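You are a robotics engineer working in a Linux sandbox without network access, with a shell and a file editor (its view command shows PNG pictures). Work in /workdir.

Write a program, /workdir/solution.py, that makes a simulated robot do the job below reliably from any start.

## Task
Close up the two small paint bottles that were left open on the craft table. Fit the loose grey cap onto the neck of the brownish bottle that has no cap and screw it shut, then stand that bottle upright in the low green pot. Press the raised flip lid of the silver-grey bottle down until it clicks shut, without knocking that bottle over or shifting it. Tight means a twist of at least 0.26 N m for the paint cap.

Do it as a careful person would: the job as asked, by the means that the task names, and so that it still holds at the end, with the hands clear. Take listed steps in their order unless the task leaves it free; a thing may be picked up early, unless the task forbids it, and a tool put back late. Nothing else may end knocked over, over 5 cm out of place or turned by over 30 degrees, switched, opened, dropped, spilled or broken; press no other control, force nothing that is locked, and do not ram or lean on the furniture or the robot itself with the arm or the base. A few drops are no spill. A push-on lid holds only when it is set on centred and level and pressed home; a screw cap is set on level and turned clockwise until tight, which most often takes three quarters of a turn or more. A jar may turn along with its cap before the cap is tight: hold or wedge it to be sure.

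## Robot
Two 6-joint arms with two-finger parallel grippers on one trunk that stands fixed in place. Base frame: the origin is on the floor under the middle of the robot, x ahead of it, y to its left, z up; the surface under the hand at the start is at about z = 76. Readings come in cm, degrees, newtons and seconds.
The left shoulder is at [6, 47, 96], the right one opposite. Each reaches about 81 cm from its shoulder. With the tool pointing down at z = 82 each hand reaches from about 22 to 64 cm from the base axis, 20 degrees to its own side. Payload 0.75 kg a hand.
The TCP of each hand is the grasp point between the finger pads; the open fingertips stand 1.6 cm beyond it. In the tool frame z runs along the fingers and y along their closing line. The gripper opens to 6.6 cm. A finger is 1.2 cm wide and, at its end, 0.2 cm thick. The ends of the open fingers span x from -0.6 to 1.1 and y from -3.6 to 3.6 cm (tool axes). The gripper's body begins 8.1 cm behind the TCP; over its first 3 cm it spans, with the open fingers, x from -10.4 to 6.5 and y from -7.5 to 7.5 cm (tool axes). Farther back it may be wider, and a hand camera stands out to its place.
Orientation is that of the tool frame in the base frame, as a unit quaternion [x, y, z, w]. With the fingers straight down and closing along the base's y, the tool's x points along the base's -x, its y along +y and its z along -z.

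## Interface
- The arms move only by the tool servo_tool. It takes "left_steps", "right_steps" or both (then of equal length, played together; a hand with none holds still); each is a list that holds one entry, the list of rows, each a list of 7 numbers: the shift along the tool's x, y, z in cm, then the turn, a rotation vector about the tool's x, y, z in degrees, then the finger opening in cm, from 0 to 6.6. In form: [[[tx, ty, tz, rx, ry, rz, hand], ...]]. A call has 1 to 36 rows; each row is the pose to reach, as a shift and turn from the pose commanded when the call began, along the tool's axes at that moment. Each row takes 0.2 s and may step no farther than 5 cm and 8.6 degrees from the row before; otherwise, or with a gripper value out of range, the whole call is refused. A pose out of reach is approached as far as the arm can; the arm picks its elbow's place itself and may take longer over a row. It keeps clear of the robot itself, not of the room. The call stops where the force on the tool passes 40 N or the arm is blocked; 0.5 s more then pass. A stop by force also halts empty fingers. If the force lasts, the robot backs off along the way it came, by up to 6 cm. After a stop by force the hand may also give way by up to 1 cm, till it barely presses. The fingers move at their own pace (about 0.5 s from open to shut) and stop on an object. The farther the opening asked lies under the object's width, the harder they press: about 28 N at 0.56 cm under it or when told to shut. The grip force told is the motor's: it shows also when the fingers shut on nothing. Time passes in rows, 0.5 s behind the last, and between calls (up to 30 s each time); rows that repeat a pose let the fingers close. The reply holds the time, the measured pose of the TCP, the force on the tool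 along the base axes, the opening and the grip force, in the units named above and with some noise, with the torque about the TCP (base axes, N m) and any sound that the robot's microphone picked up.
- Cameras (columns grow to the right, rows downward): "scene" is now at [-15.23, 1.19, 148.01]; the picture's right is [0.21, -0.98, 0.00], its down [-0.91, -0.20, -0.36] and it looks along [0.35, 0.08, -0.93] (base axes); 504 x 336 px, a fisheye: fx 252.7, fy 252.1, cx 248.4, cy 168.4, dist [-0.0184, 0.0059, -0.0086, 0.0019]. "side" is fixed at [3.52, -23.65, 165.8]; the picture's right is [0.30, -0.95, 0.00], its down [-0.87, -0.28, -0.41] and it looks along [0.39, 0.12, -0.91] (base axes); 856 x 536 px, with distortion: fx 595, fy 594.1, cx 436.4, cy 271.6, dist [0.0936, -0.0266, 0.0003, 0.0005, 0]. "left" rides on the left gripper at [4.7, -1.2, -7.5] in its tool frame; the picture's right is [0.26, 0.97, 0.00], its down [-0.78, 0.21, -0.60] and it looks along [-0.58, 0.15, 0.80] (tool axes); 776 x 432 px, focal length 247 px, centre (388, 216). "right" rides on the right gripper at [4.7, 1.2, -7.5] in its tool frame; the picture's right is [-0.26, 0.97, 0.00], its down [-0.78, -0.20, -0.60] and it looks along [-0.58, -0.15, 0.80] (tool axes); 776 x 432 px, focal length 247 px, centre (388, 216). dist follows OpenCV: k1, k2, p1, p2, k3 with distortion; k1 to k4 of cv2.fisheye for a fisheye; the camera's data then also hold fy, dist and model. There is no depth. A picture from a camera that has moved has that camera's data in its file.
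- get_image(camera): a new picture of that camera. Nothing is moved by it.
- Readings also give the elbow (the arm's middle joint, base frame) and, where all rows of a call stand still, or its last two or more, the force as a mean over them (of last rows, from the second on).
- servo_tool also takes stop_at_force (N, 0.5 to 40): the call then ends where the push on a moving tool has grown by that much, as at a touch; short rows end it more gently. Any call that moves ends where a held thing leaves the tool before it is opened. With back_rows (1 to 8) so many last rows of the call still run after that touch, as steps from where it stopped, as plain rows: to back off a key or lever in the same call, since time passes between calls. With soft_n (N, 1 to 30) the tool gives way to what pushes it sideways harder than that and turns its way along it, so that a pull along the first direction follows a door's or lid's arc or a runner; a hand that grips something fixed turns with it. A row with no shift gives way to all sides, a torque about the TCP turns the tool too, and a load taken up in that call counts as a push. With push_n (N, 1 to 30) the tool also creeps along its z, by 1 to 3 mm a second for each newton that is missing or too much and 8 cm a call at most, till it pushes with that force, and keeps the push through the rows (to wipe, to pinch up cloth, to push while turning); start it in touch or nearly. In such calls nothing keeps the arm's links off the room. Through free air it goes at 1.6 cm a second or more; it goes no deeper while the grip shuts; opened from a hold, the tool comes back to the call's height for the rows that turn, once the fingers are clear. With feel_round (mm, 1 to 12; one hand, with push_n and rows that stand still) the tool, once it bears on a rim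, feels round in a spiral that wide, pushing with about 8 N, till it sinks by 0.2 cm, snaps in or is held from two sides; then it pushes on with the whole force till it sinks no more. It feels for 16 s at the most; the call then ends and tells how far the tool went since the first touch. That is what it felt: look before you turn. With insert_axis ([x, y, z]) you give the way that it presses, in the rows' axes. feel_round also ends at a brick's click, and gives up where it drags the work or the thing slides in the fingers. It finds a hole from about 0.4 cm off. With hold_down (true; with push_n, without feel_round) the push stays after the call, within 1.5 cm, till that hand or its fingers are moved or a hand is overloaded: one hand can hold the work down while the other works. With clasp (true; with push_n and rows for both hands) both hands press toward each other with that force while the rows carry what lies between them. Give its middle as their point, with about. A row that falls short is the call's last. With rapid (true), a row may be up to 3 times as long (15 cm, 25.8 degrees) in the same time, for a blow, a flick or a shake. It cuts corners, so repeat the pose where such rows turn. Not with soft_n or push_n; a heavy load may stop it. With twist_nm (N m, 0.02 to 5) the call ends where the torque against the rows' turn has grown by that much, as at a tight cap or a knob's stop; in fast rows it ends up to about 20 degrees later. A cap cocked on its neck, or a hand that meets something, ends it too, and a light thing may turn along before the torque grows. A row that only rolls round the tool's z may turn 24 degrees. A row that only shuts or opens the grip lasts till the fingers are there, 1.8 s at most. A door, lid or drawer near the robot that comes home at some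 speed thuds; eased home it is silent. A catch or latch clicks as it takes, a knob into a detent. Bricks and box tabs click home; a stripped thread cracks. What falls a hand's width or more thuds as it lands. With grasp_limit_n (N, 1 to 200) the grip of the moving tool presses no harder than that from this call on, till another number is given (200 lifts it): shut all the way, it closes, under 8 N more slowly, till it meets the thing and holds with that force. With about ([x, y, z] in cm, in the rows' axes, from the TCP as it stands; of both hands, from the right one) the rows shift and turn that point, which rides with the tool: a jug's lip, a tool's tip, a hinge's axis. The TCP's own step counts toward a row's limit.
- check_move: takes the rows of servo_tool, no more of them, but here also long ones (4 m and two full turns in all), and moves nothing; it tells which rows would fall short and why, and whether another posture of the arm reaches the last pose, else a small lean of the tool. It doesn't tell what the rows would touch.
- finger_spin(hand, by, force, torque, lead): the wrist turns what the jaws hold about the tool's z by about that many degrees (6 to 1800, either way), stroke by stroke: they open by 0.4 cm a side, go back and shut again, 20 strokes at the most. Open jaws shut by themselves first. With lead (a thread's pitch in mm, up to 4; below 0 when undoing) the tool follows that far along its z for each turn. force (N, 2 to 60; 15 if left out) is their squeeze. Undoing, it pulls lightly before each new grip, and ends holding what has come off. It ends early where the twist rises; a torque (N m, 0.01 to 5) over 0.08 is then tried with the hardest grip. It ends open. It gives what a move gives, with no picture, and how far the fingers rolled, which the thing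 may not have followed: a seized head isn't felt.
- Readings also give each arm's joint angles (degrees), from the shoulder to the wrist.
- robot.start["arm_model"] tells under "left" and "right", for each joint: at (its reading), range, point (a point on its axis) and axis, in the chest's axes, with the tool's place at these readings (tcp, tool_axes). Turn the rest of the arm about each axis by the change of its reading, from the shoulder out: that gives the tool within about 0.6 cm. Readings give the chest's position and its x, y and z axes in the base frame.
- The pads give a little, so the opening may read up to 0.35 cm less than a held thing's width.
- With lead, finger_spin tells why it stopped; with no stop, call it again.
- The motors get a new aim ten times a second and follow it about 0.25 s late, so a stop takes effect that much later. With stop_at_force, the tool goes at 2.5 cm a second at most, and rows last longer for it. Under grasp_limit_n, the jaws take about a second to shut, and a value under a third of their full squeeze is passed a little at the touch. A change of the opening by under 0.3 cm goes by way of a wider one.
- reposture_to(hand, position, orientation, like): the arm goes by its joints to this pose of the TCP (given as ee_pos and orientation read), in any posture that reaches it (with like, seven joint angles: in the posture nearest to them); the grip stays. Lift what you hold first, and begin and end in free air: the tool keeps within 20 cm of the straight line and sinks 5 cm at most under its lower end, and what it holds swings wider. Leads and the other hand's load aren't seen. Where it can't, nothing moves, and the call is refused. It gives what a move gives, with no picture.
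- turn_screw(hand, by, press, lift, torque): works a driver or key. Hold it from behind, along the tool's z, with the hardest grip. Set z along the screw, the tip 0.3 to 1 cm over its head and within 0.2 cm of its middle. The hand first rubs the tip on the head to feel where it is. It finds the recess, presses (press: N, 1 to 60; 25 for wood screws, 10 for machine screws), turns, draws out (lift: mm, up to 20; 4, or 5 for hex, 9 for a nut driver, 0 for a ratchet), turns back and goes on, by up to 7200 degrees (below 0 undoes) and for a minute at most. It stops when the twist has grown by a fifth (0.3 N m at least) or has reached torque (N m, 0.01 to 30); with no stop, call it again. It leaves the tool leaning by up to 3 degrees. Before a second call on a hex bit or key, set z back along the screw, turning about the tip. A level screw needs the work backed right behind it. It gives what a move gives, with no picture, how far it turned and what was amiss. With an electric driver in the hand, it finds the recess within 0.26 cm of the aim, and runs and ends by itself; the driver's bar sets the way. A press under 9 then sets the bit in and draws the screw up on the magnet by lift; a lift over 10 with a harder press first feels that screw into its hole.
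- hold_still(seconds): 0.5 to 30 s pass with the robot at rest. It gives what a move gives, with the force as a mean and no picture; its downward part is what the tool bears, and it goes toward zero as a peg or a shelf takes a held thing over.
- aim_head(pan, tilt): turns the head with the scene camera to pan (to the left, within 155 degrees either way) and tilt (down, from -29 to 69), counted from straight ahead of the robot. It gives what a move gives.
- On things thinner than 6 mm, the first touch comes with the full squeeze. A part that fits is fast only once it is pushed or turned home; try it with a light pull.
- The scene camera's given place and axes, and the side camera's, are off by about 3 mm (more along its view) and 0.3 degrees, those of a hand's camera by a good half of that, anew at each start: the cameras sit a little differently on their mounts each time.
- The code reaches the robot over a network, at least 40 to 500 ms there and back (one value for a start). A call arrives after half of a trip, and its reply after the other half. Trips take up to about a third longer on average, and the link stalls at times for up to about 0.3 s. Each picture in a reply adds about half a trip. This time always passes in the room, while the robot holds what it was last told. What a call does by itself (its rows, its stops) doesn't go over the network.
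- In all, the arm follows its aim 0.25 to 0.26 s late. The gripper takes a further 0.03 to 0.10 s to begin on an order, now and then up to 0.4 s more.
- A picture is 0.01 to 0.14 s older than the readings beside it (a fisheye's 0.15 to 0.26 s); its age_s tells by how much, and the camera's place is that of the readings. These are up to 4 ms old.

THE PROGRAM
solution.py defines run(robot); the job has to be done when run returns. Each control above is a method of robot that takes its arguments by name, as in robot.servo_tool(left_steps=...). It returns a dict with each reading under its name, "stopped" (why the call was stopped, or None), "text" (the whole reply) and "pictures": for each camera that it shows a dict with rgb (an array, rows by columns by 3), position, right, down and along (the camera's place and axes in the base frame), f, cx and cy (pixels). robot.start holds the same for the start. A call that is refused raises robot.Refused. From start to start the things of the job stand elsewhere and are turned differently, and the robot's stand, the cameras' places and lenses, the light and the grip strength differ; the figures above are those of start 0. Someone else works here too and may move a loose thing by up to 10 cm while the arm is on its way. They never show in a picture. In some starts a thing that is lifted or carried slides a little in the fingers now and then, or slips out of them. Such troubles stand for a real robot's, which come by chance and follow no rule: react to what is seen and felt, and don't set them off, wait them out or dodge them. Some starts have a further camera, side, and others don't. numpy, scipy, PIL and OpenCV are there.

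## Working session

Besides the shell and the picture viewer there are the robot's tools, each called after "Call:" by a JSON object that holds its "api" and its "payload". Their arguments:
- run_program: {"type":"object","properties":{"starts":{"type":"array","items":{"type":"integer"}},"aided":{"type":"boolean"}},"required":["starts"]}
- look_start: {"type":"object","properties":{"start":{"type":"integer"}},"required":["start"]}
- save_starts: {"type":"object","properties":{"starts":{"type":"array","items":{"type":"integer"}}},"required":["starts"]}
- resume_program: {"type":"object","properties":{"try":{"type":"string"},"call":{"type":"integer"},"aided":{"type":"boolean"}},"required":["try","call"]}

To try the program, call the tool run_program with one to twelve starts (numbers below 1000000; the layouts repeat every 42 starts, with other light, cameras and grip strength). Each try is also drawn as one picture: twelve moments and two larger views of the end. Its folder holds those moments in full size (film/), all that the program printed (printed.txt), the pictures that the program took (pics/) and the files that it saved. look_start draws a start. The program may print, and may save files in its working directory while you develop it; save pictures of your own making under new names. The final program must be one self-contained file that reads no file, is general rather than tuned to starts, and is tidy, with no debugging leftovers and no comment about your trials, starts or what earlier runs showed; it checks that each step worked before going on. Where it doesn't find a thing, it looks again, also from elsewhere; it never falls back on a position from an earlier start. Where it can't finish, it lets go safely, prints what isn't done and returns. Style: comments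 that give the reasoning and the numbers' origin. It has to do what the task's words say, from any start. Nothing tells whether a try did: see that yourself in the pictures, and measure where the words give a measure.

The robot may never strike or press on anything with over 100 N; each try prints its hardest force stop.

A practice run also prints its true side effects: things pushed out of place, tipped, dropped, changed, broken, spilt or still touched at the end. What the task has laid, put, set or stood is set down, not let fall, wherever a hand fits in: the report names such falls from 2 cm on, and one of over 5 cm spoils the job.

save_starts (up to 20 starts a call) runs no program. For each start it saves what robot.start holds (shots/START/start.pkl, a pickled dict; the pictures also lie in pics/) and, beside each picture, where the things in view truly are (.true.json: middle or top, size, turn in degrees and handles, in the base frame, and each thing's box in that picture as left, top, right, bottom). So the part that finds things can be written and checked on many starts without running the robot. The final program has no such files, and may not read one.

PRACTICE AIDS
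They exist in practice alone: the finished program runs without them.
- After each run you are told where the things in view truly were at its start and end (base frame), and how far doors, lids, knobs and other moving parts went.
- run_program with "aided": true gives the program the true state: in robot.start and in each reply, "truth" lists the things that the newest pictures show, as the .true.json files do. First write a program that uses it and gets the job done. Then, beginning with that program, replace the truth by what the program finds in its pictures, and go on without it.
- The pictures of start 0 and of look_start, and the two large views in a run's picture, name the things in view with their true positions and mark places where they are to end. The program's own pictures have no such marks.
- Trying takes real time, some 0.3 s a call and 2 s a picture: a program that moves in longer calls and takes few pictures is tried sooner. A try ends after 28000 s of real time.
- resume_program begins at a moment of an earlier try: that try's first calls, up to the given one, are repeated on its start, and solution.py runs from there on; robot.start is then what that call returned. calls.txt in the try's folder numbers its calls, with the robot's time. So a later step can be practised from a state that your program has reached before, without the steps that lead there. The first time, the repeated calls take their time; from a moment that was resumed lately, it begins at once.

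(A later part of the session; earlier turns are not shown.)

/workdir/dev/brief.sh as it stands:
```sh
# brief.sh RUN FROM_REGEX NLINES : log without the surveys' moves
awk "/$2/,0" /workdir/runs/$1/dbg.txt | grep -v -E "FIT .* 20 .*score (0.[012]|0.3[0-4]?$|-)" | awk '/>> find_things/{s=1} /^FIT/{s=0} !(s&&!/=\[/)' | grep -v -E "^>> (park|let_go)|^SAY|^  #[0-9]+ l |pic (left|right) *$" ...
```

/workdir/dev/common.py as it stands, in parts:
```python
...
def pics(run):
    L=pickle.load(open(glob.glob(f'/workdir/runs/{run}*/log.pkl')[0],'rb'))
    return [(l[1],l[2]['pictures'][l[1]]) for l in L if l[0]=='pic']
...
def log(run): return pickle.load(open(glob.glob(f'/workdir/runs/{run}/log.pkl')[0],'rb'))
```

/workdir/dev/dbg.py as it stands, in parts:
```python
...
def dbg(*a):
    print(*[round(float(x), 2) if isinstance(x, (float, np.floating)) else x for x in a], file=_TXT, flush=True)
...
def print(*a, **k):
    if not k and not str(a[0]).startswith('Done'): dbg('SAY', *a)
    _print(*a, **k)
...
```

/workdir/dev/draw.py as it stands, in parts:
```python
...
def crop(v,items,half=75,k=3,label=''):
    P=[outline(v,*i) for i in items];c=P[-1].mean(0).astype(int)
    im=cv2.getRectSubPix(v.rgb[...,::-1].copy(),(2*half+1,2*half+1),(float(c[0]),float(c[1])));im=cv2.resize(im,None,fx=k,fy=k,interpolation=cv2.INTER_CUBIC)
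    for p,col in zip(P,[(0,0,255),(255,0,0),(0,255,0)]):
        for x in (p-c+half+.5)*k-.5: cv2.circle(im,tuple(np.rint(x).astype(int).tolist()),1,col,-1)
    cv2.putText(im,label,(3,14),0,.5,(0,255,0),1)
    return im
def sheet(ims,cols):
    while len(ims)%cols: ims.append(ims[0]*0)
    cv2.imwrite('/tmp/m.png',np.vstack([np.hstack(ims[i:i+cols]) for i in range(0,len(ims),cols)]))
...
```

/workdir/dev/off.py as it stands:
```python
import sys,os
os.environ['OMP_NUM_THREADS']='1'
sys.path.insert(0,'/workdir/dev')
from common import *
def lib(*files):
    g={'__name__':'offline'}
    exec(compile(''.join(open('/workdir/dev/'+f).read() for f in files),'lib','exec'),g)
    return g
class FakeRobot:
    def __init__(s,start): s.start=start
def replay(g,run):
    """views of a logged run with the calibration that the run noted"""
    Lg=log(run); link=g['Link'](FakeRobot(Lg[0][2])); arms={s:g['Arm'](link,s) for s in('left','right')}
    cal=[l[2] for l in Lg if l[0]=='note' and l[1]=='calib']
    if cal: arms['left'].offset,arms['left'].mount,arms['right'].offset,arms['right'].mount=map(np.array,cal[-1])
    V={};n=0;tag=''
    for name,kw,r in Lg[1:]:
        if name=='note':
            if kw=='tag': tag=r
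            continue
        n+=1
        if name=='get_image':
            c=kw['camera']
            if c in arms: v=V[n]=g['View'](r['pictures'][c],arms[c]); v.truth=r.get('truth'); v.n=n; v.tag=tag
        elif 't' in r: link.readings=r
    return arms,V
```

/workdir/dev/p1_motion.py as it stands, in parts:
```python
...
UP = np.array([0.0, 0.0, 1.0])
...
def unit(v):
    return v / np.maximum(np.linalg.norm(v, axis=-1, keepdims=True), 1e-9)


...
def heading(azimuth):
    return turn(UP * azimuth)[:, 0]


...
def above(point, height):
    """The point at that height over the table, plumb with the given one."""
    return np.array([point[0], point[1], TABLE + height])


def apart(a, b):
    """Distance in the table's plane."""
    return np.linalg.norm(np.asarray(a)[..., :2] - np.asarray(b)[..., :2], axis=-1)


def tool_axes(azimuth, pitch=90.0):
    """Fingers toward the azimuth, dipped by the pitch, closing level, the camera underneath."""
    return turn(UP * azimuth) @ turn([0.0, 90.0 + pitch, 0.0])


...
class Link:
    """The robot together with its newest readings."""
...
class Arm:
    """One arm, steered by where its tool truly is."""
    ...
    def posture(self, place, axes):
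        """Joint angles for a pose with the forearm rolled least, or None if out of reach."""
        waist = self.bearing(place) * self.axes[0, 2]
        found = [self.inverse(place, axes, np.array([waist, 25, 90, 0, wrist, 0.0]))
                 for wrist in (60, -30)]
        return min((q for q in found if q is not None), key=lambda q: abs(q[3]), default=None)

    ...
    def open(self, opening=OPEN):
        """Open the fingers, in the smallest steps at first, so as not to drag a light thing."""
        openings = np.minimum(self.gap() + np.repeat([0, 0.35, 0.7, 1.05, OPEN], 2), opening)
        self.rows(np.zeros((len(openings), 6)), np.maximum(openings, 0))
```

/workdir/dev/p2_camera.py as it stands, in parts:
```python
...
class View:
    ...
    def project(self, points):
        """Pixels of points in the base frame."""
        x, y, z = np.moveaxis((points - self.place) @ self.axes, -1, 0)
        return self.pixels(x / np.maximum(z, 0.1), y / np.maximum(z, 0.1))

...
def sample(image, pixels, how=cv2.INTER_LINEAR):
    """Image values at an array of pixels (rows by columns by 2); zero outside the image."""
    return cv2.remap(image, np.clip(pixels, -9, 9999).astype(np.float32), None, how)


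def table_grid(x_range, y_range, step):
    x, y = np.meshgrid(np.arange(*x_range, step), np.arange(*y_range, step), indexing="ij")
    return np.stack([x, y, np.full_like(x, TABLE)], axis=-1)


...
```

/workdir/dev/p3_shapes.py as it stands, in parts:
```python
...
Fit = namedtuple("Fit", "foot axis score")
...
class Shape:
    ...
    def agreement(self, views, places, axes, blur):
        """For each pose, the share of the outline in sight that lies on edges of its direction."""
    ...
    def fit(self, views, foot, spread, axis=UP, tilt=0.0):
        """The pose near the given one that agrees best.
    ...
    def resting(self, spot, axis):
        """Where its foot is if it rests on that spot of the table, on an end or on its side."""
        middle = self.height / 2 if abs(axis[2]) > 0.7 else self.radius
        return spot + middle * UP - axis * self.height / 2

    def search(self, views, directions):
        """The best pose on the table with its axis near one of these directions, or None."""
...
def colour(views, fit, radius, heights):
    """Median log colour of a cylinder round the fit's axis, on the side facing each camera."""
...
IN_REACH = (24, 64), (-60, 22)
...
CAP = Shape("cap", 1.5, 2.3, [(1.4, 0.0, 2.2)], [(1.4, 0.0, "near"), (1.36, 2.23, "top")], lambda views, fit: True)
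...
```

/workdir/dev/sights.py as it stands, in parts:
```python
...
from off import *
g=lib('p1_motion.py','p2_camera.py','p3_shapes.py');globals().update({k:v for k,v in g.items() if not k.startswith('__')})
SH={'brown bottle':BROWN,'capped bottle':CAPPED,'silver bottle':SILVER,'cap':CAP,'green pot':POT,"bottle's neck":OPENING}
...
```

Call:
{"api": "resume_program", "payload": {"try": "027_start38", "call": 156, "aided": true}}

```text
start 38: the program ran to its end; ended at 901 s after 208 calls; force stops 0; side effects: paint taupe is still touched; paint taupe/cap is still touched; paint taupe flip is still touched; picture: runs/034_start38/film.png
truly, at the start (base frame, cm): stone taupe paint bottle middle [46.2, -6.4, 80.7], turned 165.0 degrees; water pot top [41.1, -37.8, 76.4], turned 43.0 degrees; silver bottle flip lid middle [48.2, 3.6, 87.2], turned to 70.0 degrees (shut 0.0, open 150.0); paint cap middle [47.0, 4.0, 84.9], turned 180.0 degrees; silver paint bottle middle [47.0, 4.0, 80.7], turned -180.0 degrees; stone taupe bottle flip lid middle [47.0, -22.0, 78.0], turned to -0.0 degrees (shut 0.0, open 150.0); water pot middle [41.1, -37.8, 79.2], turned 43.0 degrees; paint cap middle [47.0, -22.0, 76.8], turned 180.0 degrees; flat paintbrush middle [57.9, -14.7, 77.2], turned 0.0 degrees; clay heart middle [64.4, -6.6, 77.4], turned 180.0 degrees; clay flower middle [69.9, -16.9, 78.9], turned -180.0 degrees; tea biscuit middle [68.1, 22.3, 79.0], turned 177.0 degrees; grape middle [70.4, 18.3, 79.9], turned -180.0 degrees; tea biscuit middle [67.4, 23.8, 79.2], turned 177.0 degrees; grape middle [71.7, 16.7, 80.7], turned -180.0 degrees; red paint dish middle [45.0, -58.0, 77.3], turned 180.0 degrees
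truly, at the end (base frame, cm): stone taupe paint bottle middle [36.9, -6.3, 80.7], turned 170.0 degrees; water pot top [41.1, -37.8, 76.4], turned 43.0 degrees; silver bottle flip lid middle [48.2, 3.6, 87.2], turned to 70.0 degrees (shut 0.0, open 150.0); stone taupe bottle flip lid middle [37.2, -6.3, 89.4], turned to 0.6 degrees (shut 0.0, open 150.0); paint cap middle [37.3, -6.3, 88.3], turned 106.0 degrees; paint cap middle [47.0, 4.0, 84.9], turned 180.0 degrees; silver paint bottle middle [47.0, 4.0, 80.7], turned -180.0 degrees; flat paintbrush middle [57.9, -14.7, 77.2], turned 0.0 degrees; clay heart middle [64.4, -6.6, 77.4], turned 180.0 degrees; water pot middle [41.1, -37.8, 79.2], turned 43.0 degrees; clay flower middle [69.9, -16.9, 78.9], turned -180.0 degrees; raw sienna paint bottle middle [76.5, -7.8, 78.9], turned -4.0 degrees; paint cap middle [76.9, -3.6, 78.9], turned -4.0 degrees; raw sienna bottle flip lid middle [77.0, -2.4, 78.9], turned to 0.0 degrees (shut 0.0, open 150.0); paint cap middle [79.7, -6.3, 80.2], turned -37.0 degrees; snow white bottle flip lid middle [79.7, -5.1, 80.4], turned to -0.0 degrees (shut 0.0, open 150.0)
truly, parts that move: silver bottle flip lid turns from 0 (shut) to 150 (open) degrees: 70 at the start, 70 to 70 on the way, 70 at the end; stone taupe bottle flip lid turns from 0 (shut) to 150 (open) degrees: -0 at the start, -0 to 3.4 on the way, 0.6 at the end; raw sienna bottle flip lid turns from 0 (shut) to 150 (open) degrees: 0 at the start, 0 to 0 on the way, 0 at the end; snow white bottle flip lid turns from 0 (shut) to 150 (open) degrees: -0 at the start, -0 to -0 on the way, -0 at the end
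0.11/0.14>1.15/0.32 | 0.08/0.12>1.07/0.15 | -0.10/0.24>0.91/0.13 | 0.00/0.18>1.06/0.32 | 0.86/0.14 | 0.85/0.12 | -0.12/0.20>0.87/0.31 | 0.80/0.16 | 0.48/0.12>0.81/0.14 | -0.21/0.01>-0.02/0.47 | -0.12/0.41>-0.13/0.38 | -0.30/0.50>-0.13/0.76 | -0.14/0.29>-0.06/0.43 | 0.25/0.11>0.86/0.38 | 0.14/0.13>0.90/0.26 | -0.06/0.35>-0.02/0.74 | -0.19/0.47>-0.13/0.70 | -0.34/0.47>-0.08/0.61
```

```bash
cd /workdir && for r in 033_start27 034_start38; do sed 's/q6 [-0-9.]* //; s/Tz [-0-9.]* //; s/the right tool went since the first touch//; s/d): it sank.*ded po/SANK/' runs/$r/dbg.txt | grep -E "push_n" | sed 's/ p \[[^]]*\]//; s/F \[[^]]*\]//; s/{.push_n.: //; s/  */ /g' | cut -c1-220; done
```

```text
 #6 r g 2.65 23.8 4} cap=[[35.6,-8.9,86.2],131.0,1]
 #7 r g 2.62 24.2 8, 'feel_round': 6} SANK {'': [0.22, -0.03, -1.04]} brown=[[35.9,-9.0,80.7],-121.0,1] cap=[[35.8,-9.0,85.2],130.0,1]
 #21 r g 2.62 24.2 4} brown=[[35.9,-9.1,80.7],-121.0,0] cap=[[35.8,-8.8,86.2],131.0,1]
 #22 r g 2.62 24.0 8, 'feel_round': 6} SANK {'': [-0.14, 0.02, -0.99]} brown=[[35.8,-9.0,80.7],-121.0,2] cap=[[35.7,-8.8,85.3],128.0,10]
 #33 r g 2.62 24.2 4} brown=[[35.9,-9.1,80.7],-120.0,0] cap=[[35.9,-8.9,86.3],129.0,9]
 #34 r g 2.62 24.6 8, 'feel_round': 6} SANK {'': [0.09, -0.09, -1.01]} brown=[[36.0,-9.1,80.7],-120.0,1] cap=[[35.9,-9.0,85.2],129.0,9]
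 #45 r g 2.62 23.8 4} brown=[[36.0,-9.1,80.7],-120.0,1] cap=[[36.0,-9.1,85.3],129.0,9]
 #56 r g 2.62 23.7 4} brown=[[36.1,-9.2,80.7],-120.0,0] cap=[[36.1,-9.0,86.3],129.0,8]
 #57 r g 2.62 24.3 8, 'feel_round': 6} SANK {'': [-0.18, -0.23, -1.09]} brown=[[35.9,-9.2,80.7],-121.0,0] cap=[[35.9,-9.2,85.2],129.0,8]
 #67 r g 2.62 24.0 4} brown=[[36.0,-9.2,80.7],-120.0,0] cap=[[36.0,-9.0,86.3],129.0,8]
 #68 r g 2.6 24.0 8, 'feel_round': 6} SANK {'': [-0.16, -0.54, -0.97]} brown=[[35.9,-9.3,80.7],-120.0,2] cap=[[35.9,-9.5,85.4],130.0,7]
 #79 r g 2.6 24.1 4} cap=[[35.9,-9.2,86.3],130.0,7]
 #80 r g 2.6 23.8 8, 'feel_round': 6} SANK {'': [-0.01, 0.16, -1.09]} brown=[[35.9,-9.1,80.7],-120.0,0] cap=[[35.8,-9.0,85.2],130.0,7]
 #90 r g 2.6 24.9 4} brown=[[35.9,-9.1,80.7],-120.0,0] cap=[[35.8,-9.2,86.2],129.0,7]
 #91 r g 2.6 24.3 8, 'feel_round': 6} {'': [-0.3, -0.4, 0.03]} brown=[[35.6,-9.3,80.7],-120.0,1] cap=[[35.5,-9.5,85.2],130.0,7]
 #100 r g 2.6 23.8 4} cap=[[35.5,-9.1,85.2],130.0,7]
 #110 r g 2.6 24.2 4} brown=[[35.6,-9.2,80.7],-120.0,0] cap=[[35.5,-9.1,85.2],130.0,7]
 #124 r g 2.6 23.7 4} brown=[[35.6,-9.1,80.7],-120.0,0] cap=[[35.6,-8.7,86.3],130.0,6]
 #125 r g 2.6 23.8 8, 'feel_round': 6} SANK {'': [-0.17, -0.62, -0.97]} brown=[[35.5,-9.3,80.7],-120.0,1] cap=[[35.4,-9.3,85.3],130.0,6]
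 #135 r g 2.6 23.8 4} cap=[[35.1,-8.9,86.2],130.0,6]
 #136 r g 2.6 24.4 8, 'feel_round': 6} {'': [0.12, -0.79, 0.04]} brown=[[35.5,-9.2,80.8],-119.0,4] cap=[[35.2,-9.6,86.2],131.0,7]
 #147 r g 2.6 24.0 4} cap=[[34.9,-8.7,86.1],130.0,7]
 #148 r g 2.6 23.9 8, 'feel_round': 6} SANK {'': [0.14, -0.04, -0.87]} brown=[[35.1,-8.8,80.7],-115.0,0] cap=[[35.0,-8.7,85.2],130.0,7]
 #159 r g 2.6 23.7 4} brown=[[35.0,-8.8,80.7],-116.0,0] cap=[[35.0,-8.8,85.2],130.0,7]
 #170 r g 2.6 23.6 4} brown=[[35.1,-8.8,80.7],-116.0,0] cap=[[35.0,-9.0,86.3],130.0,7]
 #171 r g 2.6 23.7 8, 'feel_round': 6} SANK {'': [-0.12, 0.06, -1.0]} brown=[[34.9,-8.9,80.7],-116.0,1] cap=[[34.9,-8.9,85.3],130.0,7]
 #181 r g 2.6 24.0 4} brown=[[35.0,-8.8,80.7],-115.0,0] cap=[[35.2,-8.9,86.3],130.0,6]
 #182 r g 2.6 24.2 8, 'feel_round': 6} {'': [-0.29, -0.65, 0.0]} brown=[[34.7,-8.8,80.7],-117.0,2] cap=[[34.9,-9.6,86.3],130.0,6]
 #192 r g 2.6 23.5 4} brown=[[34.7,-8.7,80.7],-117.0,0] cap=[[35.0,-8.5,86.3],130.0,6]
 #193 r g 2.6 23.8 8, 'feel_round': 6} {'': [0.15, -0.83, -0.02]} brown=[[34.6,-8.7,80.7],-117.0,2] cap=[[35.2,-9.3,86.3],130.0,4]
 #205 r g 2.6 23.6 4} brown=[[34.7,-8.6,80.7],-117.0,0] cap=[[34.8,-8.4,86.3],130.0,4]
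 #206 r g 2.6 24.1 8, 'feel_round': 6} {'': [-0.13, -0.65, 0.03]} brown=[[34.5,-8.6,80.7],-117.0,2] cap=[[34.6,-9.0,86.3],131.0,4]
 #5 r g 2.71 31.4 4} brown=[[35.6,-9.0,80.7],165.0,0] cap=[[35.4,-8.9,86.2],96.0,3]
 #6 r g 2.74 31.4 8, 'feel_round': 6} SANK {'': [0.25, 0.02, -1.05]} brown=[[35.7,-8.9,80.7],165.0,0] caplid=[3] cap=[[35.6,-8.9,85.2],97.0,1]
 #17 r g 2.69 30.6 4} brown=[[35.7,-8.9,80.7],165.0,0] cap=[[35.5,-8.8,86.3],97.0,4]
 #18 r g 2.71 31.4 8, 'feel_round': 6} SANK {'': [0.09, -0.12, -1.0]} brown=[[35.6,-8.9,80.7],165.0,1] caplid=[3] cap=[[35.6,-9.0,85.2],97.0,1]
 #29 r g 2.67 29.7 4} brown=[[35.7,-8.8,80.7],164.0,0] cap=[[35.5,-8.7,86.3],102.0,4]
 #30 r g 2.69 29.8 8, 'feel_round': 6} SANK {'': [-0.26, -0.25, -1.03]} brown=[[35.4,-8.9,80.7],164.0,1] caplid=[3] cap=[[35.3,-9.0,85.2],102.0,1]
 #41 r g 2.65 28.8 4} brown=[[35.3,-8.9,80.7],164.0,0] cap=[[35.2,-8.8,86.3],102.0,4]
 #42 r g 2.69 29.4 8, 'feel_round': 6} SANK {'': [0.27, 0.01, -1.03]} brown=[[35.5,-8.9,80.7],165.0,0] caplid=[3] cap=[[35.5,-8.9,85.2],102.0,1]
 #55 r g 2.67 29.6 4} brown=[[35.5,-8.8,80.7],165.0,1] caplid=[3] cap=[[35.4,-8.9,85.2],103.0,1]
 #66 r g 2.67 29.9 4} caplid=[3] cap=[[35.5,-8.8,85.2],102.0,1]
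 #76 r g 2.65 28.6 4} cap=[[35.5,-8.5,86.2],103.0,4]
 #77 r g 2.65 29.7 8, 'feel_round': 6} {'': [-0.09, -0.36, 0.02]} brown=[[35.5,-8.6,80.8],165.0,5] caplid=[2] cap=[[35.4,-9.0,85.3],103.0,5]
 #87 r g 2.65 29.6 4} brown=[[35.3,-8.2,80.7],166.0,2] caplid=[2] cap=[[35.2,-8.4,85.2],102.0,2]
 #97 r g 2.65 29.3 4} brown=[[35.2,-8.2,80.7],167.0,1] cap=[[35.1,-8.2,85.6],102.0,4]
 #98 r g 2.65 28.8 8, 'feel_round': 6} {'': [-0.03, -0.22, -0.01]} brown=[[35.3,-8.1,80.8],167.0,4] cap=[[35.1,-8.4,85.3],103.0,5]
 #111 r g 2.65 29.6 4} brown=[[35.2,-7.9,80.7],167.0,1] cap=[[34.8,-8.1,86.2],102.0,4]
 #112 r g 2.65 29.7 8, 'feel_round': 6} {'': [0.32, 0.3, -0.16], 'heard': 'click'} brown=[[35.4,-7.7,80.7],168.0,0] caplid=[0] cap=[[35.2,-7.8,86.1],102.0,6]
 #122 r g 2.62 27.6 4} brown=[[35.5,-7.7,80.7],168.0,0] cap=[[35.4,-7.4,86.2],105.0,4]
 #123 r g 2.62 28.2 8, 'feel_round': 6} {'': [0.09, -0.04, 0.0]} brown=[[35.8,-7.5,80.7],168.0,2] cap=[[35.5,-7.4,86.2],106.0,4]
 #133 r g 2.62 27.6 4} brown=[[35.8,-7.5,80.7],169.0,0] cap=[[35.6,-7.0,86.4],105.0,4]
 #134 r g 2.62 28.5 8, 'feel_round': 6} {'': [0.48, 0.19, -0.15]} brown=[[36.2,-7.2,80.7],169.0,0] cap=[[36.0,-6.8,86.3],104.0,4]
 #146 r g 2.62 27.7 4} brown=[[36.2,-7.3,80.7],170.0,0] cap=[[35.9,-7.0,86.2],105.0,4]
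 #147 r g 2.62 28.0 8, 'feel_round': 6} {'': [0.49, 0.05, -0.07]} brown=[[36.8,-6.9,80.7],170.0,0] cap=[[36.4,-6.9,86.2],105.0,4]
 #157 r g 2.62 28.5 4} brown=[[36.8,-6.9,80.7],171.0,0] cap=[[36.7,-7.0,85.9],105.0,4]
 #158 r g 2.62 28.5 8, 'feel_round': 6} {'': [-0.26, -0.28, -0.57]} brown=[[36.6,-7.0,80.8],171.0,3] cap=[[36.5,-7.2,85.2],106.0,3]
 #168 r g 2.62 28.0 4} cap=[[36.5,-7.0,86.0],106.0,3]
 #169 r g 2.62 28.5 8, 'feel_round': 6} SANK {'': [0.12, 0.11, -0.75]} brown=[[36.6,-6.8,80.7],171.0,0] cap=[[36.6,-6.9,85.3],106.0,5]
 #179 r g 2.6 28.1 4} brown=[[36.6,-6.7,80.7],171.0,1] cap=[[36.8,-6.7,86.3],106.0,3]
 #180 r g 2.62 27.9 8, 'feel_round': 6} {'': [0.08, -0.64, -0.05]} brown=[[36.7,-6.6,80.7],171.0,2] cap=[[36.9,-7.3,86.2],109.0,4]
 #191 r g 2.6 28.0 4} cap=[[37.0,-6.5,86.3],106.0,3]
 #192 r g 2.62 28.2 8, 'feel_round': 6} {'': [0.17, 0.08, -0.08]} brown=[[36.8,-6.5,80.7],171.0,1] cap=[[37.1,-6.4,86.3],106.0,3]
 #202 r g 2.62 27.4 4} brown=[[36.8,-6.4,80.7],170.0,1] cap=[[36.8,-6.1,86.5],106.0,3]
 #203 r g 2.62 27.8 8, 'feel_round': 6} {'': [0.3, -0.23, -0.27]} brown=[[36.9,-6.4,80.7],171.0,1] cap=[[37.1,-6.3,86.3],106.0,3]
```

```bash
cd /workdir && python - <<'EOF'
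import sys,glob,collections
sys.path.insert(0,'/workdir/dev')
from off import *
G=collections.defaultdict(list)
for run in sorted(glob.glob('/workdir/runs/02[0-7]_*')):
    if not os.path.exists(run+'/dbg.txt'): continue
    import re
    tag='';prev=6
    for l in open(run+'/dbg.txt'):
        if l.startswith('>>'): tag=l.strip()
        m=re.search(r' r p .* g ([\d.]+) ([\d.]+)',l)
        if m:
            g=float(m[1])
            if prev>4 and g<3: G[tag].append((g,float(m[2])))
            prev=g
for k,v in G.items():
    v=np.array(v)
    for lo,hi in((0,26),(26,40)): print(k,lo,sorted(collections.Counter(v[(v[:,1]>lo)&(v[:,1]<=hi),0].tolist()).items()))
g=lib('p1_motion.py');globals().update({k:v for k,v in g.items() if not k.startswith('__')})
R=Arm(Link(FakeRobot(log('027_start39')[0][2])),'right');print(R.limits)
for h,pitch in((6,13),(6,20),(6,30),(2,40),(2,50),(2,60),(2,110),(2,120)):
  for aside in ((0,) if pitch<35 else (0,40) if pitch<100 else (0,90,170)):
    o=[]
    for r in (35,40,45,50,55,60):
        q=R.posture(above(R.shoulder+r*heading(45),h),tool_axes(45+aside,pitch))
        o.append('-' if q is None else str(np.round(q[1:]).astype(int).tolist()).replace(' ',''))
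    print(pitch,aside,*o)
EOF
```

```text
 0 [(2.7, 2)]
 26 []
>> pick cap 0 [(2.62, 2), (2.65, 4), (2.66, 1)]
>> pick cap 26 [(2.58, 1), (2.59, 1), (2.6, 1), (2.61, 1), (2.62, 4), (2.63, 3), (2.64, 4), (2.65, 2), (2.66, 3), (2.74, 1)]
>> screw_cap 0 [(0.0, 6), (2.58, 1), (2.6, 1), (2.62, 1), (2.65, 2), (2.66, 6), (2.67, 6), (2.69, 2), (2.71, 1), (2.72, 1), (2.73, 2), (2.74, 2), (2.75, 1), (2.76, 1), (2.77, 2), (2.78, 2), (2.79, 1)]
>> screw_cap 26 [(2.59, 1), (2.61, 1), (2.62, 6), (2.63, 1), (2.64, 14), (2.65, 11), (2.66, 14), (2.67, 8), (2.68, 2), (2.69, 2), (2.7, 2), (2.72, 9), (2.73, 5), (2.74, 8), (2.75, 3), (2.76, 3), (2.77, 4)]
>> pick capped bottle 0 [(2.65, 3), (2.66, 1), (2.67, 1), (2.69, 1), (2.72, 2), (2.73, 2), (2.74, 1), (2.75, 3)]
>> pick capped bottle 26 [(2.65, 3), (2.66, 2), (2.67, 1), (2.69, 2), (2.7, 2), (2.72, 1), (2.74, 1), (2.75, 2), (2.76, 2), (2.77, 2), (2.79, 1), (2.81, 1)]
>> hold silver bottle 0 [(0.0, 28)]
>> hold silver bottle 26 [(0.0, 3)]
[[-175.  175.]
 [-104.   70.]
 [   2.  178.]
 [-175.  175.]
 [-105.  126.]
 [-175.  175.]]
13 0 [39,156,0,-93,0] [37,147,0,-81,0] [37,138,0,-72,0] [39,128,0,-63,0] [42,116,0,-55,0] [46,104,0,-47,0]
20 0 [31,157,0,-79,0] [30,148,0,-68,0] [32,138,0,-60,0] [34,127,0,-52,0] [38,116,0,-44,0] [43,104,0,-37,0]
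30 0 [21,156,0,-57,0] [22,146,0,-49,0] [26,136,0,-42,0] [30,125,0,-35,0] [34,114,0,-28,0] [40,101,0,-21,0]
40 0 [25,152,0,-46,0] [26,142,0,-38,0] [29,132,0,-31,0] [33,120,0,-24,0] [38,108,0,-17,0] [44,95,0,-9,0]
40 40 [27,141,-74,-45,16] [30,131,-77,-43,25] [33,120,-81,-40,35] [38,109,-88,-39,45] [43,96,84,38,-123] [50,81,74,38,-110]
50 0 [19,148,0,-27,0] [22,138,0,-20,0] [27,127,0,-13,0] [32,115,0,-7,0] [37,103,0,0,0] [44,89,0,8,0]
50 40 [22,139,-83,-33,30] [26,129,-90,-32,42] [30,118,82,31,-126] [36,106,72,32,-113] [42,92,62,34,-100] [49,77,53,38,-88]
60 0 [16,142,0,-8,0] [21,132,0,-3,0] [26,121,0,3,0] [32,109,0,10,0] [38,95,0,17,0] [46,80,0,25,0]
60 40 [19,136,76,24,-124] [24,125,66,25,-110] [29,114,55,28,-98] [35,101,46,31,-86] [42,87,39,36,-77] [50,70,32,43,-68]
110 0 [32,104,0,64,0] [39,90,0,71,0] [47,74,0,79,0] [58,52,0,90,0] - -
110 90 [24,119,-29,44,-57] [30,107,-26,49,-62] [37,94,-24,55,-66] [45,78,-23,62,-71] [54,59,-21,71,-75] -
110 170 [16,136,-26,10,-143] [22,125,-16,15,-153] [27,113,-12,20,-158] [34,100,-9,27,-161] [41,86,-7,34,-163] [50,68,-6,43,-165]
120 0 [38,95,0,77,0] [46,80,0,84,0] [55,61,0,94,0] - - -
120 90 [28,117,-38,51,-45] [33,105,-36,55,-51] [40,92,-34,60,-57] [47,77,-32,66,-63] [57,57,-31,75,-69] -
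120 170 [16,142,-137,10,-30] [21,131,-105,7,-64] [26,120,-57,8,-112] [32,108,-31,12,-139] [38,95,-20,18,-151] [46,79,-14,26,-157]
```

```bash
cd /workdir && grep -l "screw_cap" runs/02[0-7]_*/dbg.txt | while read f; do awk -v f=$f '/^>>/{t=$0} / r p .* g 0.0 /{if(t~/screw/){print f,$1; exit}}' $f; done; python - <<'EOF'
import sys
sys.path.insert(0,'/workdir/dev')
from draw import *
arms,V=replay(g,'027_start39')
vs=[v for n,v in V.items() if n>80][:20]
c=np.array([48.9,-18.4,77.4]);ims=[]
for v in vs:
    p=v.project(c)
    if 20<p[0]<756 and 20<p[1]<412 and v.free[int(p[1]),int(p[0])]:
        im=cv2.getRectSubPix(v.rgb[...,::-1].copy(),(70,70),(float(p[0]),float(p[1])));im=cv2.resize(im,None,fx=3,fy=3,interpolation=cv2.INTER_CUBIC)
        cv2.putText(im,str(v.n),(3,14),0,.5,(0,255,0),1);ims.append(im)
sheet(ims,6)
print([t for t in vs[5].truth if 'cap' in t['name'] or 'taupe bottle flip' in t['name']][:3])
EOF
```

```text
runs/025_start27/dbg.txt #120
runs/025_start28/dbg.txt #124
runs/025_start29/dbg.txt #96
[{'name': 'paint cap', 'centre': [47.0, 4.0, 84.9], 'size': [2.8, 2.8, 1.6], 'yaw': 180.0, 'tilt': 0, 'foot_top_z': [84.0, 85.7]}, {'name': 'paint cap', 'centre': [48.9, -18.4, 77.4], 'size': [2.8, 2.8, 1.6], 'yaw': 59.0, 'tilt': 90, 'foot_top_z': [76.0, 78.8]}, {'name': 'stone taupe bottle flip lid', 'centre': [50.0, -18.4, 77.4], 'handles': [[50.1, -18.1, 78.8]], 'moves': 'turns', 'axis': [-0.02, 0.98, -0.2], 'pivot': [49.7, -18.6, 76.0], 'now': 0.0, 'shut_open': [0.0, 150.0]}]
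```

View /tmp/m.png

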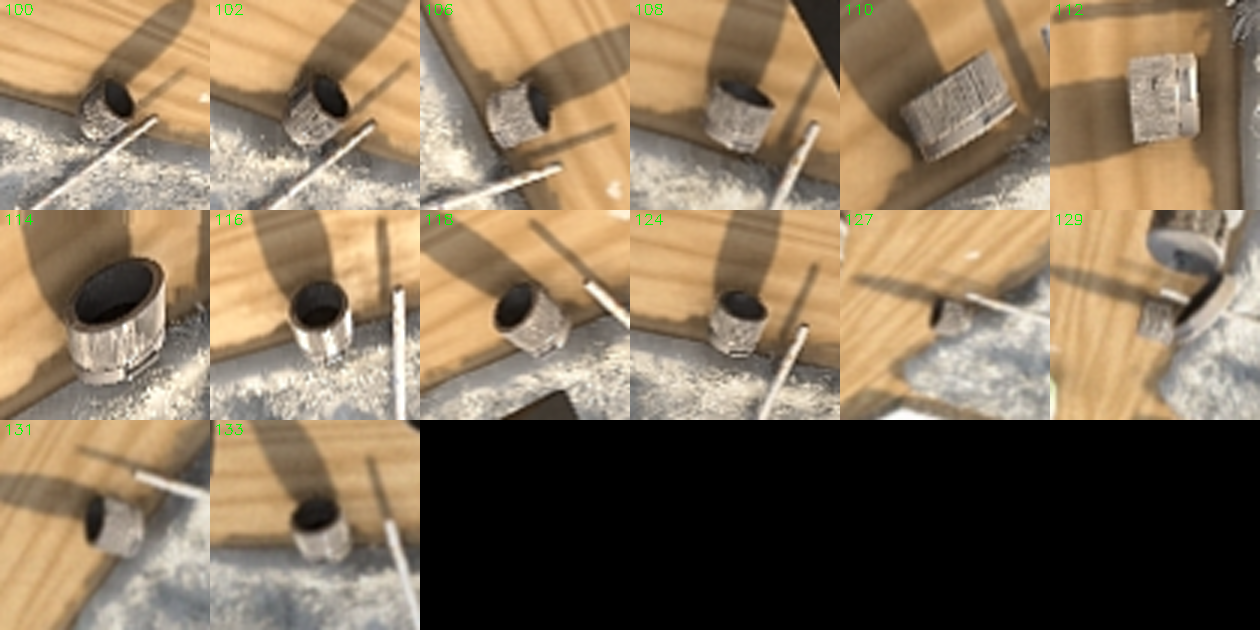

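```bash
cd /workdir && grep -E "^FIT cap 20" runs/027_start39/dbg.txt | sed -n 5,12p; python - <<'EOF'
import sys,time
sys.path.insert(0,'/workdir/dev')
from draw import *
arms,V=replay(g,'027_start39')
vs=[v for n,v in V.items() if n>80][:20]
for sh in (CAP,):
  for a in (0,180):
    f=sh.fit(vs,sh.resting(np.array([49.1,-18.4,76]),heading(a)),.4,heading(a),5);print(f)
    print(np.array([sh.agreement([v],f.foot[None],f.axis,b)[0] for b in (1,3) for v in vs]).reshape(2,-1))
ims=[crop(v,[(CAP,f.foot,f.axis)],34,3,str(v.n)) for v in vs if v.n in(100,102,106,108,110,112,114,116,118,124,131,133)]
sheet(ims,6)
EOF
```

```text
FIT cap 20 [ 44.39 -57.42  75.98] d [-0.01  0.18 -0.02] score 0.24
FIT cap 20 [62.87 -7.52 75.96] d [-0.33 -0.32 -0.04] score 0.32
FIT cap 20 [46.64  4.4  76.18] d [-0.16  0.    0.18] score 0.25
FIT cap 20 [ 49.48 -18.12  76.24] d [ 0.28 -0.12  0.24] score 0.3
FIT cap 20 [26.34 15.09 77.17] d [ 0.29 -0.11 -0.33] lean [57.24  0.28] score 0.23
FIT cap 20 [28.1   7.7  77.14] d [ 0.05  0.1  -0.36] lean [57.09 -0.61] score 0.23
FIT cap 20 [ 38.32 -48.92  77.34] d [-0.03 -0.12 -0.16] lean [-57.3   -0.01] score 0.29
FIT cap 20 [32.33  7.11 77.16] d [-0.02 -0.09 -0.34] lean [-57.24   1.53] score 0.22
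Fit(foot=array([ 48.14, -18.2 ,  77.46]), axis=array([1.  , 0.02, 0.06]), score=np.float64(0.5061186756173225))
[[0.36 0.33 0.   0.56 0.59 0.78 0.69 0.56 0.49 0.47 0.   0.   0.6  0.2  0.25 0.56 0.53 0.   0.   0.  ]
 [0.27 0.29 0.   0.41 0.43 0.55 0.48 0.5  0.25 0.3  0.   0.   0.37 0.08 0.1  0.31 0.4  0.   0.   0.  ]]
Fit(foot=array([ 50.36, -18.16,  77.57]), axis=array([-1.  , -0.02, -0.03]), score=np.float64(0.5342482514337662))
[[0.48 0.44 0.   0.54 0.57 0.78 0.73 0.56 0.62 0.59 0.   0.   0.63 0.32 0.19 0.55 0.54 0.   0.   0.  ]
 [0.29 0.31 0.   0.37 0.39 0.49 0.49 0.55 0.34 0.37 0.   0.   0.36 0.13 0.02 0.29 0.38 0.   0.   0.  ]]
```

View /tmp/m.png

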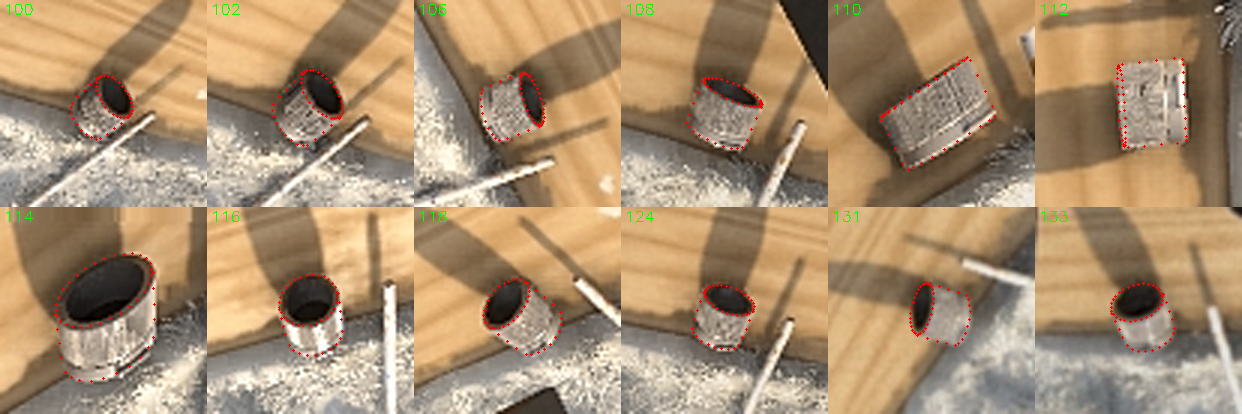

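```bash
cd /workdir && nproc && cat > /tmp/t1.py <<'EOF'
import sys,time
sys.path.insert(0,'/workdir/dev')
from draw import *
def ends(vs,f):
    o=[[],[]]
    side=colour(vs,f,1.4,[.6,1.1,1.6]).mean()
    for v in vs:
        for k,(c,n) in enumerate([(f.foot+2.23*f.axis,f.axis),(f.foot,-f.axis)]):
            p=v.project(c+.4*np.cross(n,np.r_[np.eye(3),-np.eye(3)]))[None]
            if unit(v.place-c)@n>.3 and sample(v.free,p).all(): o[k].append(np.log(np.median(sample(v.rgb,p))+5)-side)
    return [np.round(np.percentile(x,[10,50,90]),1).tolist() if x else [] for x in o]
def ranks(vs,f,dirs):
    o=[]
    for blur,step in((3,.4),(2,.4),(2,.3)):
        grid=table_grid(*IN_REACH,step);parts=np.array_split(grid.reshape(-1,3),grid.size//2000+1);t=time.time()
        s=np.array([np.hstack([CAP.agreement(vs,CAP.resting(p,a),a,blur) for p in parts]) for a in dirs]).reshape(-1,*grid.shape[:2]).max(0)
        pk=s==ndimage.maximum_filter(s,9);near=apart(grid[pk],f.foot+f.axis*1.15)<.8
        tr=s[pk][near].max(initial=0);o.append('%d %.2f/%.2f %.0fs'%((s[pk]>tr).sum(),tr,s[pk][~near].max(),time.time()-t))
    return o
def job(run):
    arms,V=replay(g,run)
    if run=='027_start39':
        vs=[v for n,v in V.items() if n>80][:20];f=CAP.fit(vs,np.array([48.14,-18.2,77.46]),.2,heading(0),5);d=[heading(a) for a in range(0,360,15)]
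    else:
        vs=list(V.values())[:20];d=[UP]
        f=max((Fit(*r[6]) for n,k,r in log(run) if n=='note' and k=='fit' and r[0]=='cap' and r[1]==20),key=lambda f:f.score)
    return run,round(f.foot[0]),round(f.score,2),ends(vs,f),ranks(vs,f,d)
from multiprocessing import Pool
runs=[os.path.basename(r) for r in sorted(glob.glob('/workdir/runs/02[0-5]_*')) if os.path.exists(r+'/log.pkl')]
runs=list({r.split('_')[1]:r for r in runs}.values())
with Pool(4) as p:
    for r in p.imap(job,['027_start39']+runs): print(*r)
EOF
timeout 570 python /tmp/t1.py
```

```text
2
027_start39 48 0.51 [[], [-1.5, -1.4, -1.2]] ['15 0.33/0.40 30s', '0 0.45/0.35 19s', '0 0.47/0.35 27s']multiprocessing.pool.RemoteTraceback: 
"""
Traceback (most recent call last):
  File "/tmp/t1.py", line 26, in job
    f=max((Fit(*r[6]) for n,k,r in log(run) if n=='note' and k=='fit' and r[0]=='cap' and r[1]==20),key=lambda f:f.score)
ValueError: max() iterable argument is empty
"""

The above exception was the direct cause of the following exception:

Traceback (most recent call last):
  File "/tmp/t1.py", line 32, in <module>
    for r in p.imap(job,['027_start39']+runs): print(*r)
             ~~~~~~^^^^^^^^^^^^^^^^^^^^^^^^^^
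ValueError: max() iterable argument is empty
```

```bash
cd /workdir && sed -i "s#02\[0-5\]_\*')) if os.path.exists(r+'/log.pkl')#0[12][0-9]_*')) if os.path.exists(r+'/log.pkl') and 'FIT cap 20' in open(r+'/dbg.txt').read() and '027_start39' not in r#; s/Pool(4)/Pool(2)/; s/\['027_start39'\]+runs/runs/; s/,(2,.3))/)/" /tmp/t1.py && timeout 570 python /tmp/t1.py
```

```text
013_start0 47 0.61 [[0.7, 1.0, 1.1], []] ['0 0.44/0.28 4s', '0 0.53/0.31 1s']
013_start1 47 0.63 [[0.8, 0.9, 1.0], []] ['0 0.48/0.36 3s', '0 0.61/0.35 1s']
015_start2 47 0.66 [[1.0, 1.0, 1.1], []] ['0 0.44/0.31 3s', '0 0.54/0.28 1s']
015_start3 47 0.59 [[0.9, 1.0, 1.0], []] ['0 0.46/0.32 3s', '0 0.54/0.30 1s']
015_start4 46 0.63 [[0.9, 0.9, 1.0], []] ['0 0.48/0.27 3s', '0 0.57/0.28 1s']
015_start5 47 0.66 [[0.9, 1.0, 1.1], []] ['0 0.46/0.33 3s', '0 0.55/0.31 1s']
019_start14 47 0.68 [[0.8, 1.0, 1.1], []] ['0 0.46/0.30 3s', '0 0.57/0.29 1s']
018_start6 47 0.66 [[0.9, 0.9, 1.0], []] ['0 0.47/0.34 3s', '0 0.57/0.34 1s']
018_start7 47 0.66 [[0.8, 0.9, 1.0], []] ['0 0.46/0.30 3s', '0 0.53/0.31 1s']
018_start8 47 0.64 [[1.0, 1.1, 1.2], []] ['0 0.45/0.38 3s', '0 0.55/0.40 1s']
018_start9 47 0.65 [[0.8, 0.9, 1.0], []] ['0 0.44/0.36 2s', '0 0.56/0.38 1s']
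019_start10 47 0.64 [[0.7, 1.0, 1.1], []] ['0 0.45/0.36 2s', '0 0.59/0.36 1s']
019_start11 52 0.67 [[1.0, 1.0, 1.1], []] ['0 0.48/0.37 2s', '0 0.62/0.39 1s']
019_start12 47 0.59 [[0.9, 1.0, 1.1], []] ['0 0.43/0.36 3s', '0 0.53/0.37 1s']
019_start13 47 0.65 [[0.8, 0.9, 1.0], []] ['0 0.47/0.35 2s', '0 0.57/0.36 1s']
019_start15 48 0.6 [[0.7, 0.8, 0.8], []] ['0 0.42/0.30 3s', '0 0.51/0.28 1s']
022_start16 47 0.66 [[0.8, 1.1, 1.2], []] ['0 0.45/0.39 2s', '0 0.57/0.39 1s']
022_start17 47 0.66 [[0.9, 1.0, 1.0], []] ['0 0.43/0.31 3s', '0 0.47/0.28 1s']
022_start18 47 0.67 [[0.9, 1.0, 1.1], []] ['0 0.43/0.35 2s', '0 0.46/0.33 1s']
022_start19 52 0.58 [[0.7, 0.9, 1.1], []] ['0 0.38/0.25 2s', '0 0.43/0.27 1s']
022_start20 47 0.67 [[0.9, 1.0, 1.1], []] ['0 0.45/0.33 3s', '0 0.56/0.34 1s']
022_start21 47 0.66 [[1.0, 1.0, 1.1], []] ['0 0.48/0.38 3s', '0 0.62/0.37 1s']
024_start22 47 0.64 [[0.9, 1.0, 1.2], []] ['0 0.42/0.33 3s', '0 0.47/0.36 1s']multiprocessing.pool.RemoteTraceback: 
"""
Traceback (most recent call last):
  File "/tmp/t1.py", line 21, in job
    arms,V=replay(g,run)
           ~~~~~~^^^^^^^
  File "/workdir/dev/off.py", line 13, in replay
    Lg=log(run); link=g['Link'](FakeRobot(Lg[0][2])); arms={s:g['Arm'](link,s) for s in('left','right')}
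  File "/workdir/dev/common.py", line 75, in log
    def log(run): return pickle.load(open(glob.glob(f'/workdir/runs/{run}/log.pkl')[0],'rb'))
                         ~~~~~~~~~~~^^^^^^^^^^^^^^^^^^^^^^^^^^^^^^^^^^^^^^^^^^^^^^^^^^^^^^^^^
EOFError: Ran out of input
"""

The above exception was the direct cause of the following exception:

Traceback (most recent call last):
  File "/tmp/t1.py", line 32, in <module>
    for r in p.imap(job,runs): print(*r)
             ~~~~~~^^^^^^^^^^
EOFError: Ran out of input
```

```bash
cd /workdir && sed 's/q6 [-0-9.]* //; s/Tz [-0-9.]* //' runs/027_start38/dbg.txt | awk '/#18[89] /,/#204 /' | cut -c1-200 | head -28; ls runs/027_start38/film
```

```text
  #188 r p [35.1, -8.55, 87.5] F [-1.6, -3.8, -2.2] g 2.67 29.8    cap=[[35.4,-9.0,86.4],101.0,3]
  #189 r p [35.28, -8.21, 87.34] F [-4.8, -11.1, 8.9] g 2.67 29.8 {'push_n': 8, 'feel_round': 3}  {'the right tool went since the first touch': [-0.2, -0.07, 0.01]} brown=[[35.5,-9.0,80.7],164.0,1] ca
  #190 r p [34.63, -8.06, 87.72] F [-0.6, -0.9, -1.2] g 2.67 29.3    brown=[[35.5,-9.1,80.7],164.0,0] cap=[[34.9,-8.6,86.7],101.0,1]
!! set_cap_on the cap does not sink onto the neck
!! cap_bottle the cap does not sink onto the neck
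SAY Trouble: the cap does not sink onto the neck
>> let_go
  #191 r p [34.6, -8.44, 89.0] F [4.8, 7.5, 0.2] g 2.65 29.3    caplid=[2] cap=[[34.9,-8.8,88.0],164.0,4]
  #192 r p [43.41, -17.58, 89.38] F [-4.8, -2.4, -2.8] g 2.62 28.2    caplid=[1] cap=[[43.6,-17.8,88.5],167.0,4]
>> put_down  
  #193 r p [43.59, -17.67, 78.79] F [-7.1, -4.9, -1.4] g 2.62 28.0    cap=[[43.7,-17.9,78.0],167.0,3]
  #194 r p [43.57, -17.74, 78.49] F [-0.1, -0.4, 1.1] g 2.6 27.9    cap=[[43.7,-18.0,77.7],167.0,4]
  #195 r p [43.55, -17.66, 77.68] F [11.5, 7.1, 3.8] g 2.6 28.2    cap=[[43.7,-17.9,76.9],167.0,3]
  #196 r p [43.49, -17.65, 77.59] F [9.5, 6.7, 0.9] g 6.6 0.1    brown=[[35.5,-9.1,80.8],164.0,0] caplid=[0] cap=[[42.6,-16.3,77.0],170.0,3]
  #197 r p [43.33, -17.63, 92.73] F [-2.2, -1.3, -2.8] g 6.6 0.0    cap=[[42.5,-16.3,92.1],170.0,3]
>> park right
  #198 r p [32.55, -37.65, 98.69] F [4.3, 2.1, 1.5] g 6.6 0.1    cap=[[32.6,-36.0,97.9],141.0,6]
>> park left
  #199 l p [35.82, -9.25, 82.64] F [0.0, -0.2, 0.4] g 6.6 0.1    brown=[[35.5,-9.1,80.7],164.0,0]
  #200 l p [33.66, -4.83, 83.39] F [1.9, -2.4, -2.5] g 6.6 0.0    
  #201 l p [31.63, -1.21, 87.61] F [2.1, -3.6, -2.8] g 6.6 0.0    
  #202 l p [31.17, -1.7, 95.23] F [-1.2, 4.7, -3.6] g 6.6 0.0    
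  #203 l p [30.12, 25.26, 100.64] F [1.8, -0.5, -2.1] g 6.6 0.2    
>> find_things
>> park left
  #204 l p [30.26, 25.37, 100.19] F [-1.6, -0.9, -4.3] g 6.6 0.1    
00_0s.png
01_37s.png
02_75s.png
03_141s.png
04_205s.png
05_297s.png
06_434s.png
07_617s.png
08_900s.png
09_1059s.png
10_1240s.png
11_1455s.png
```

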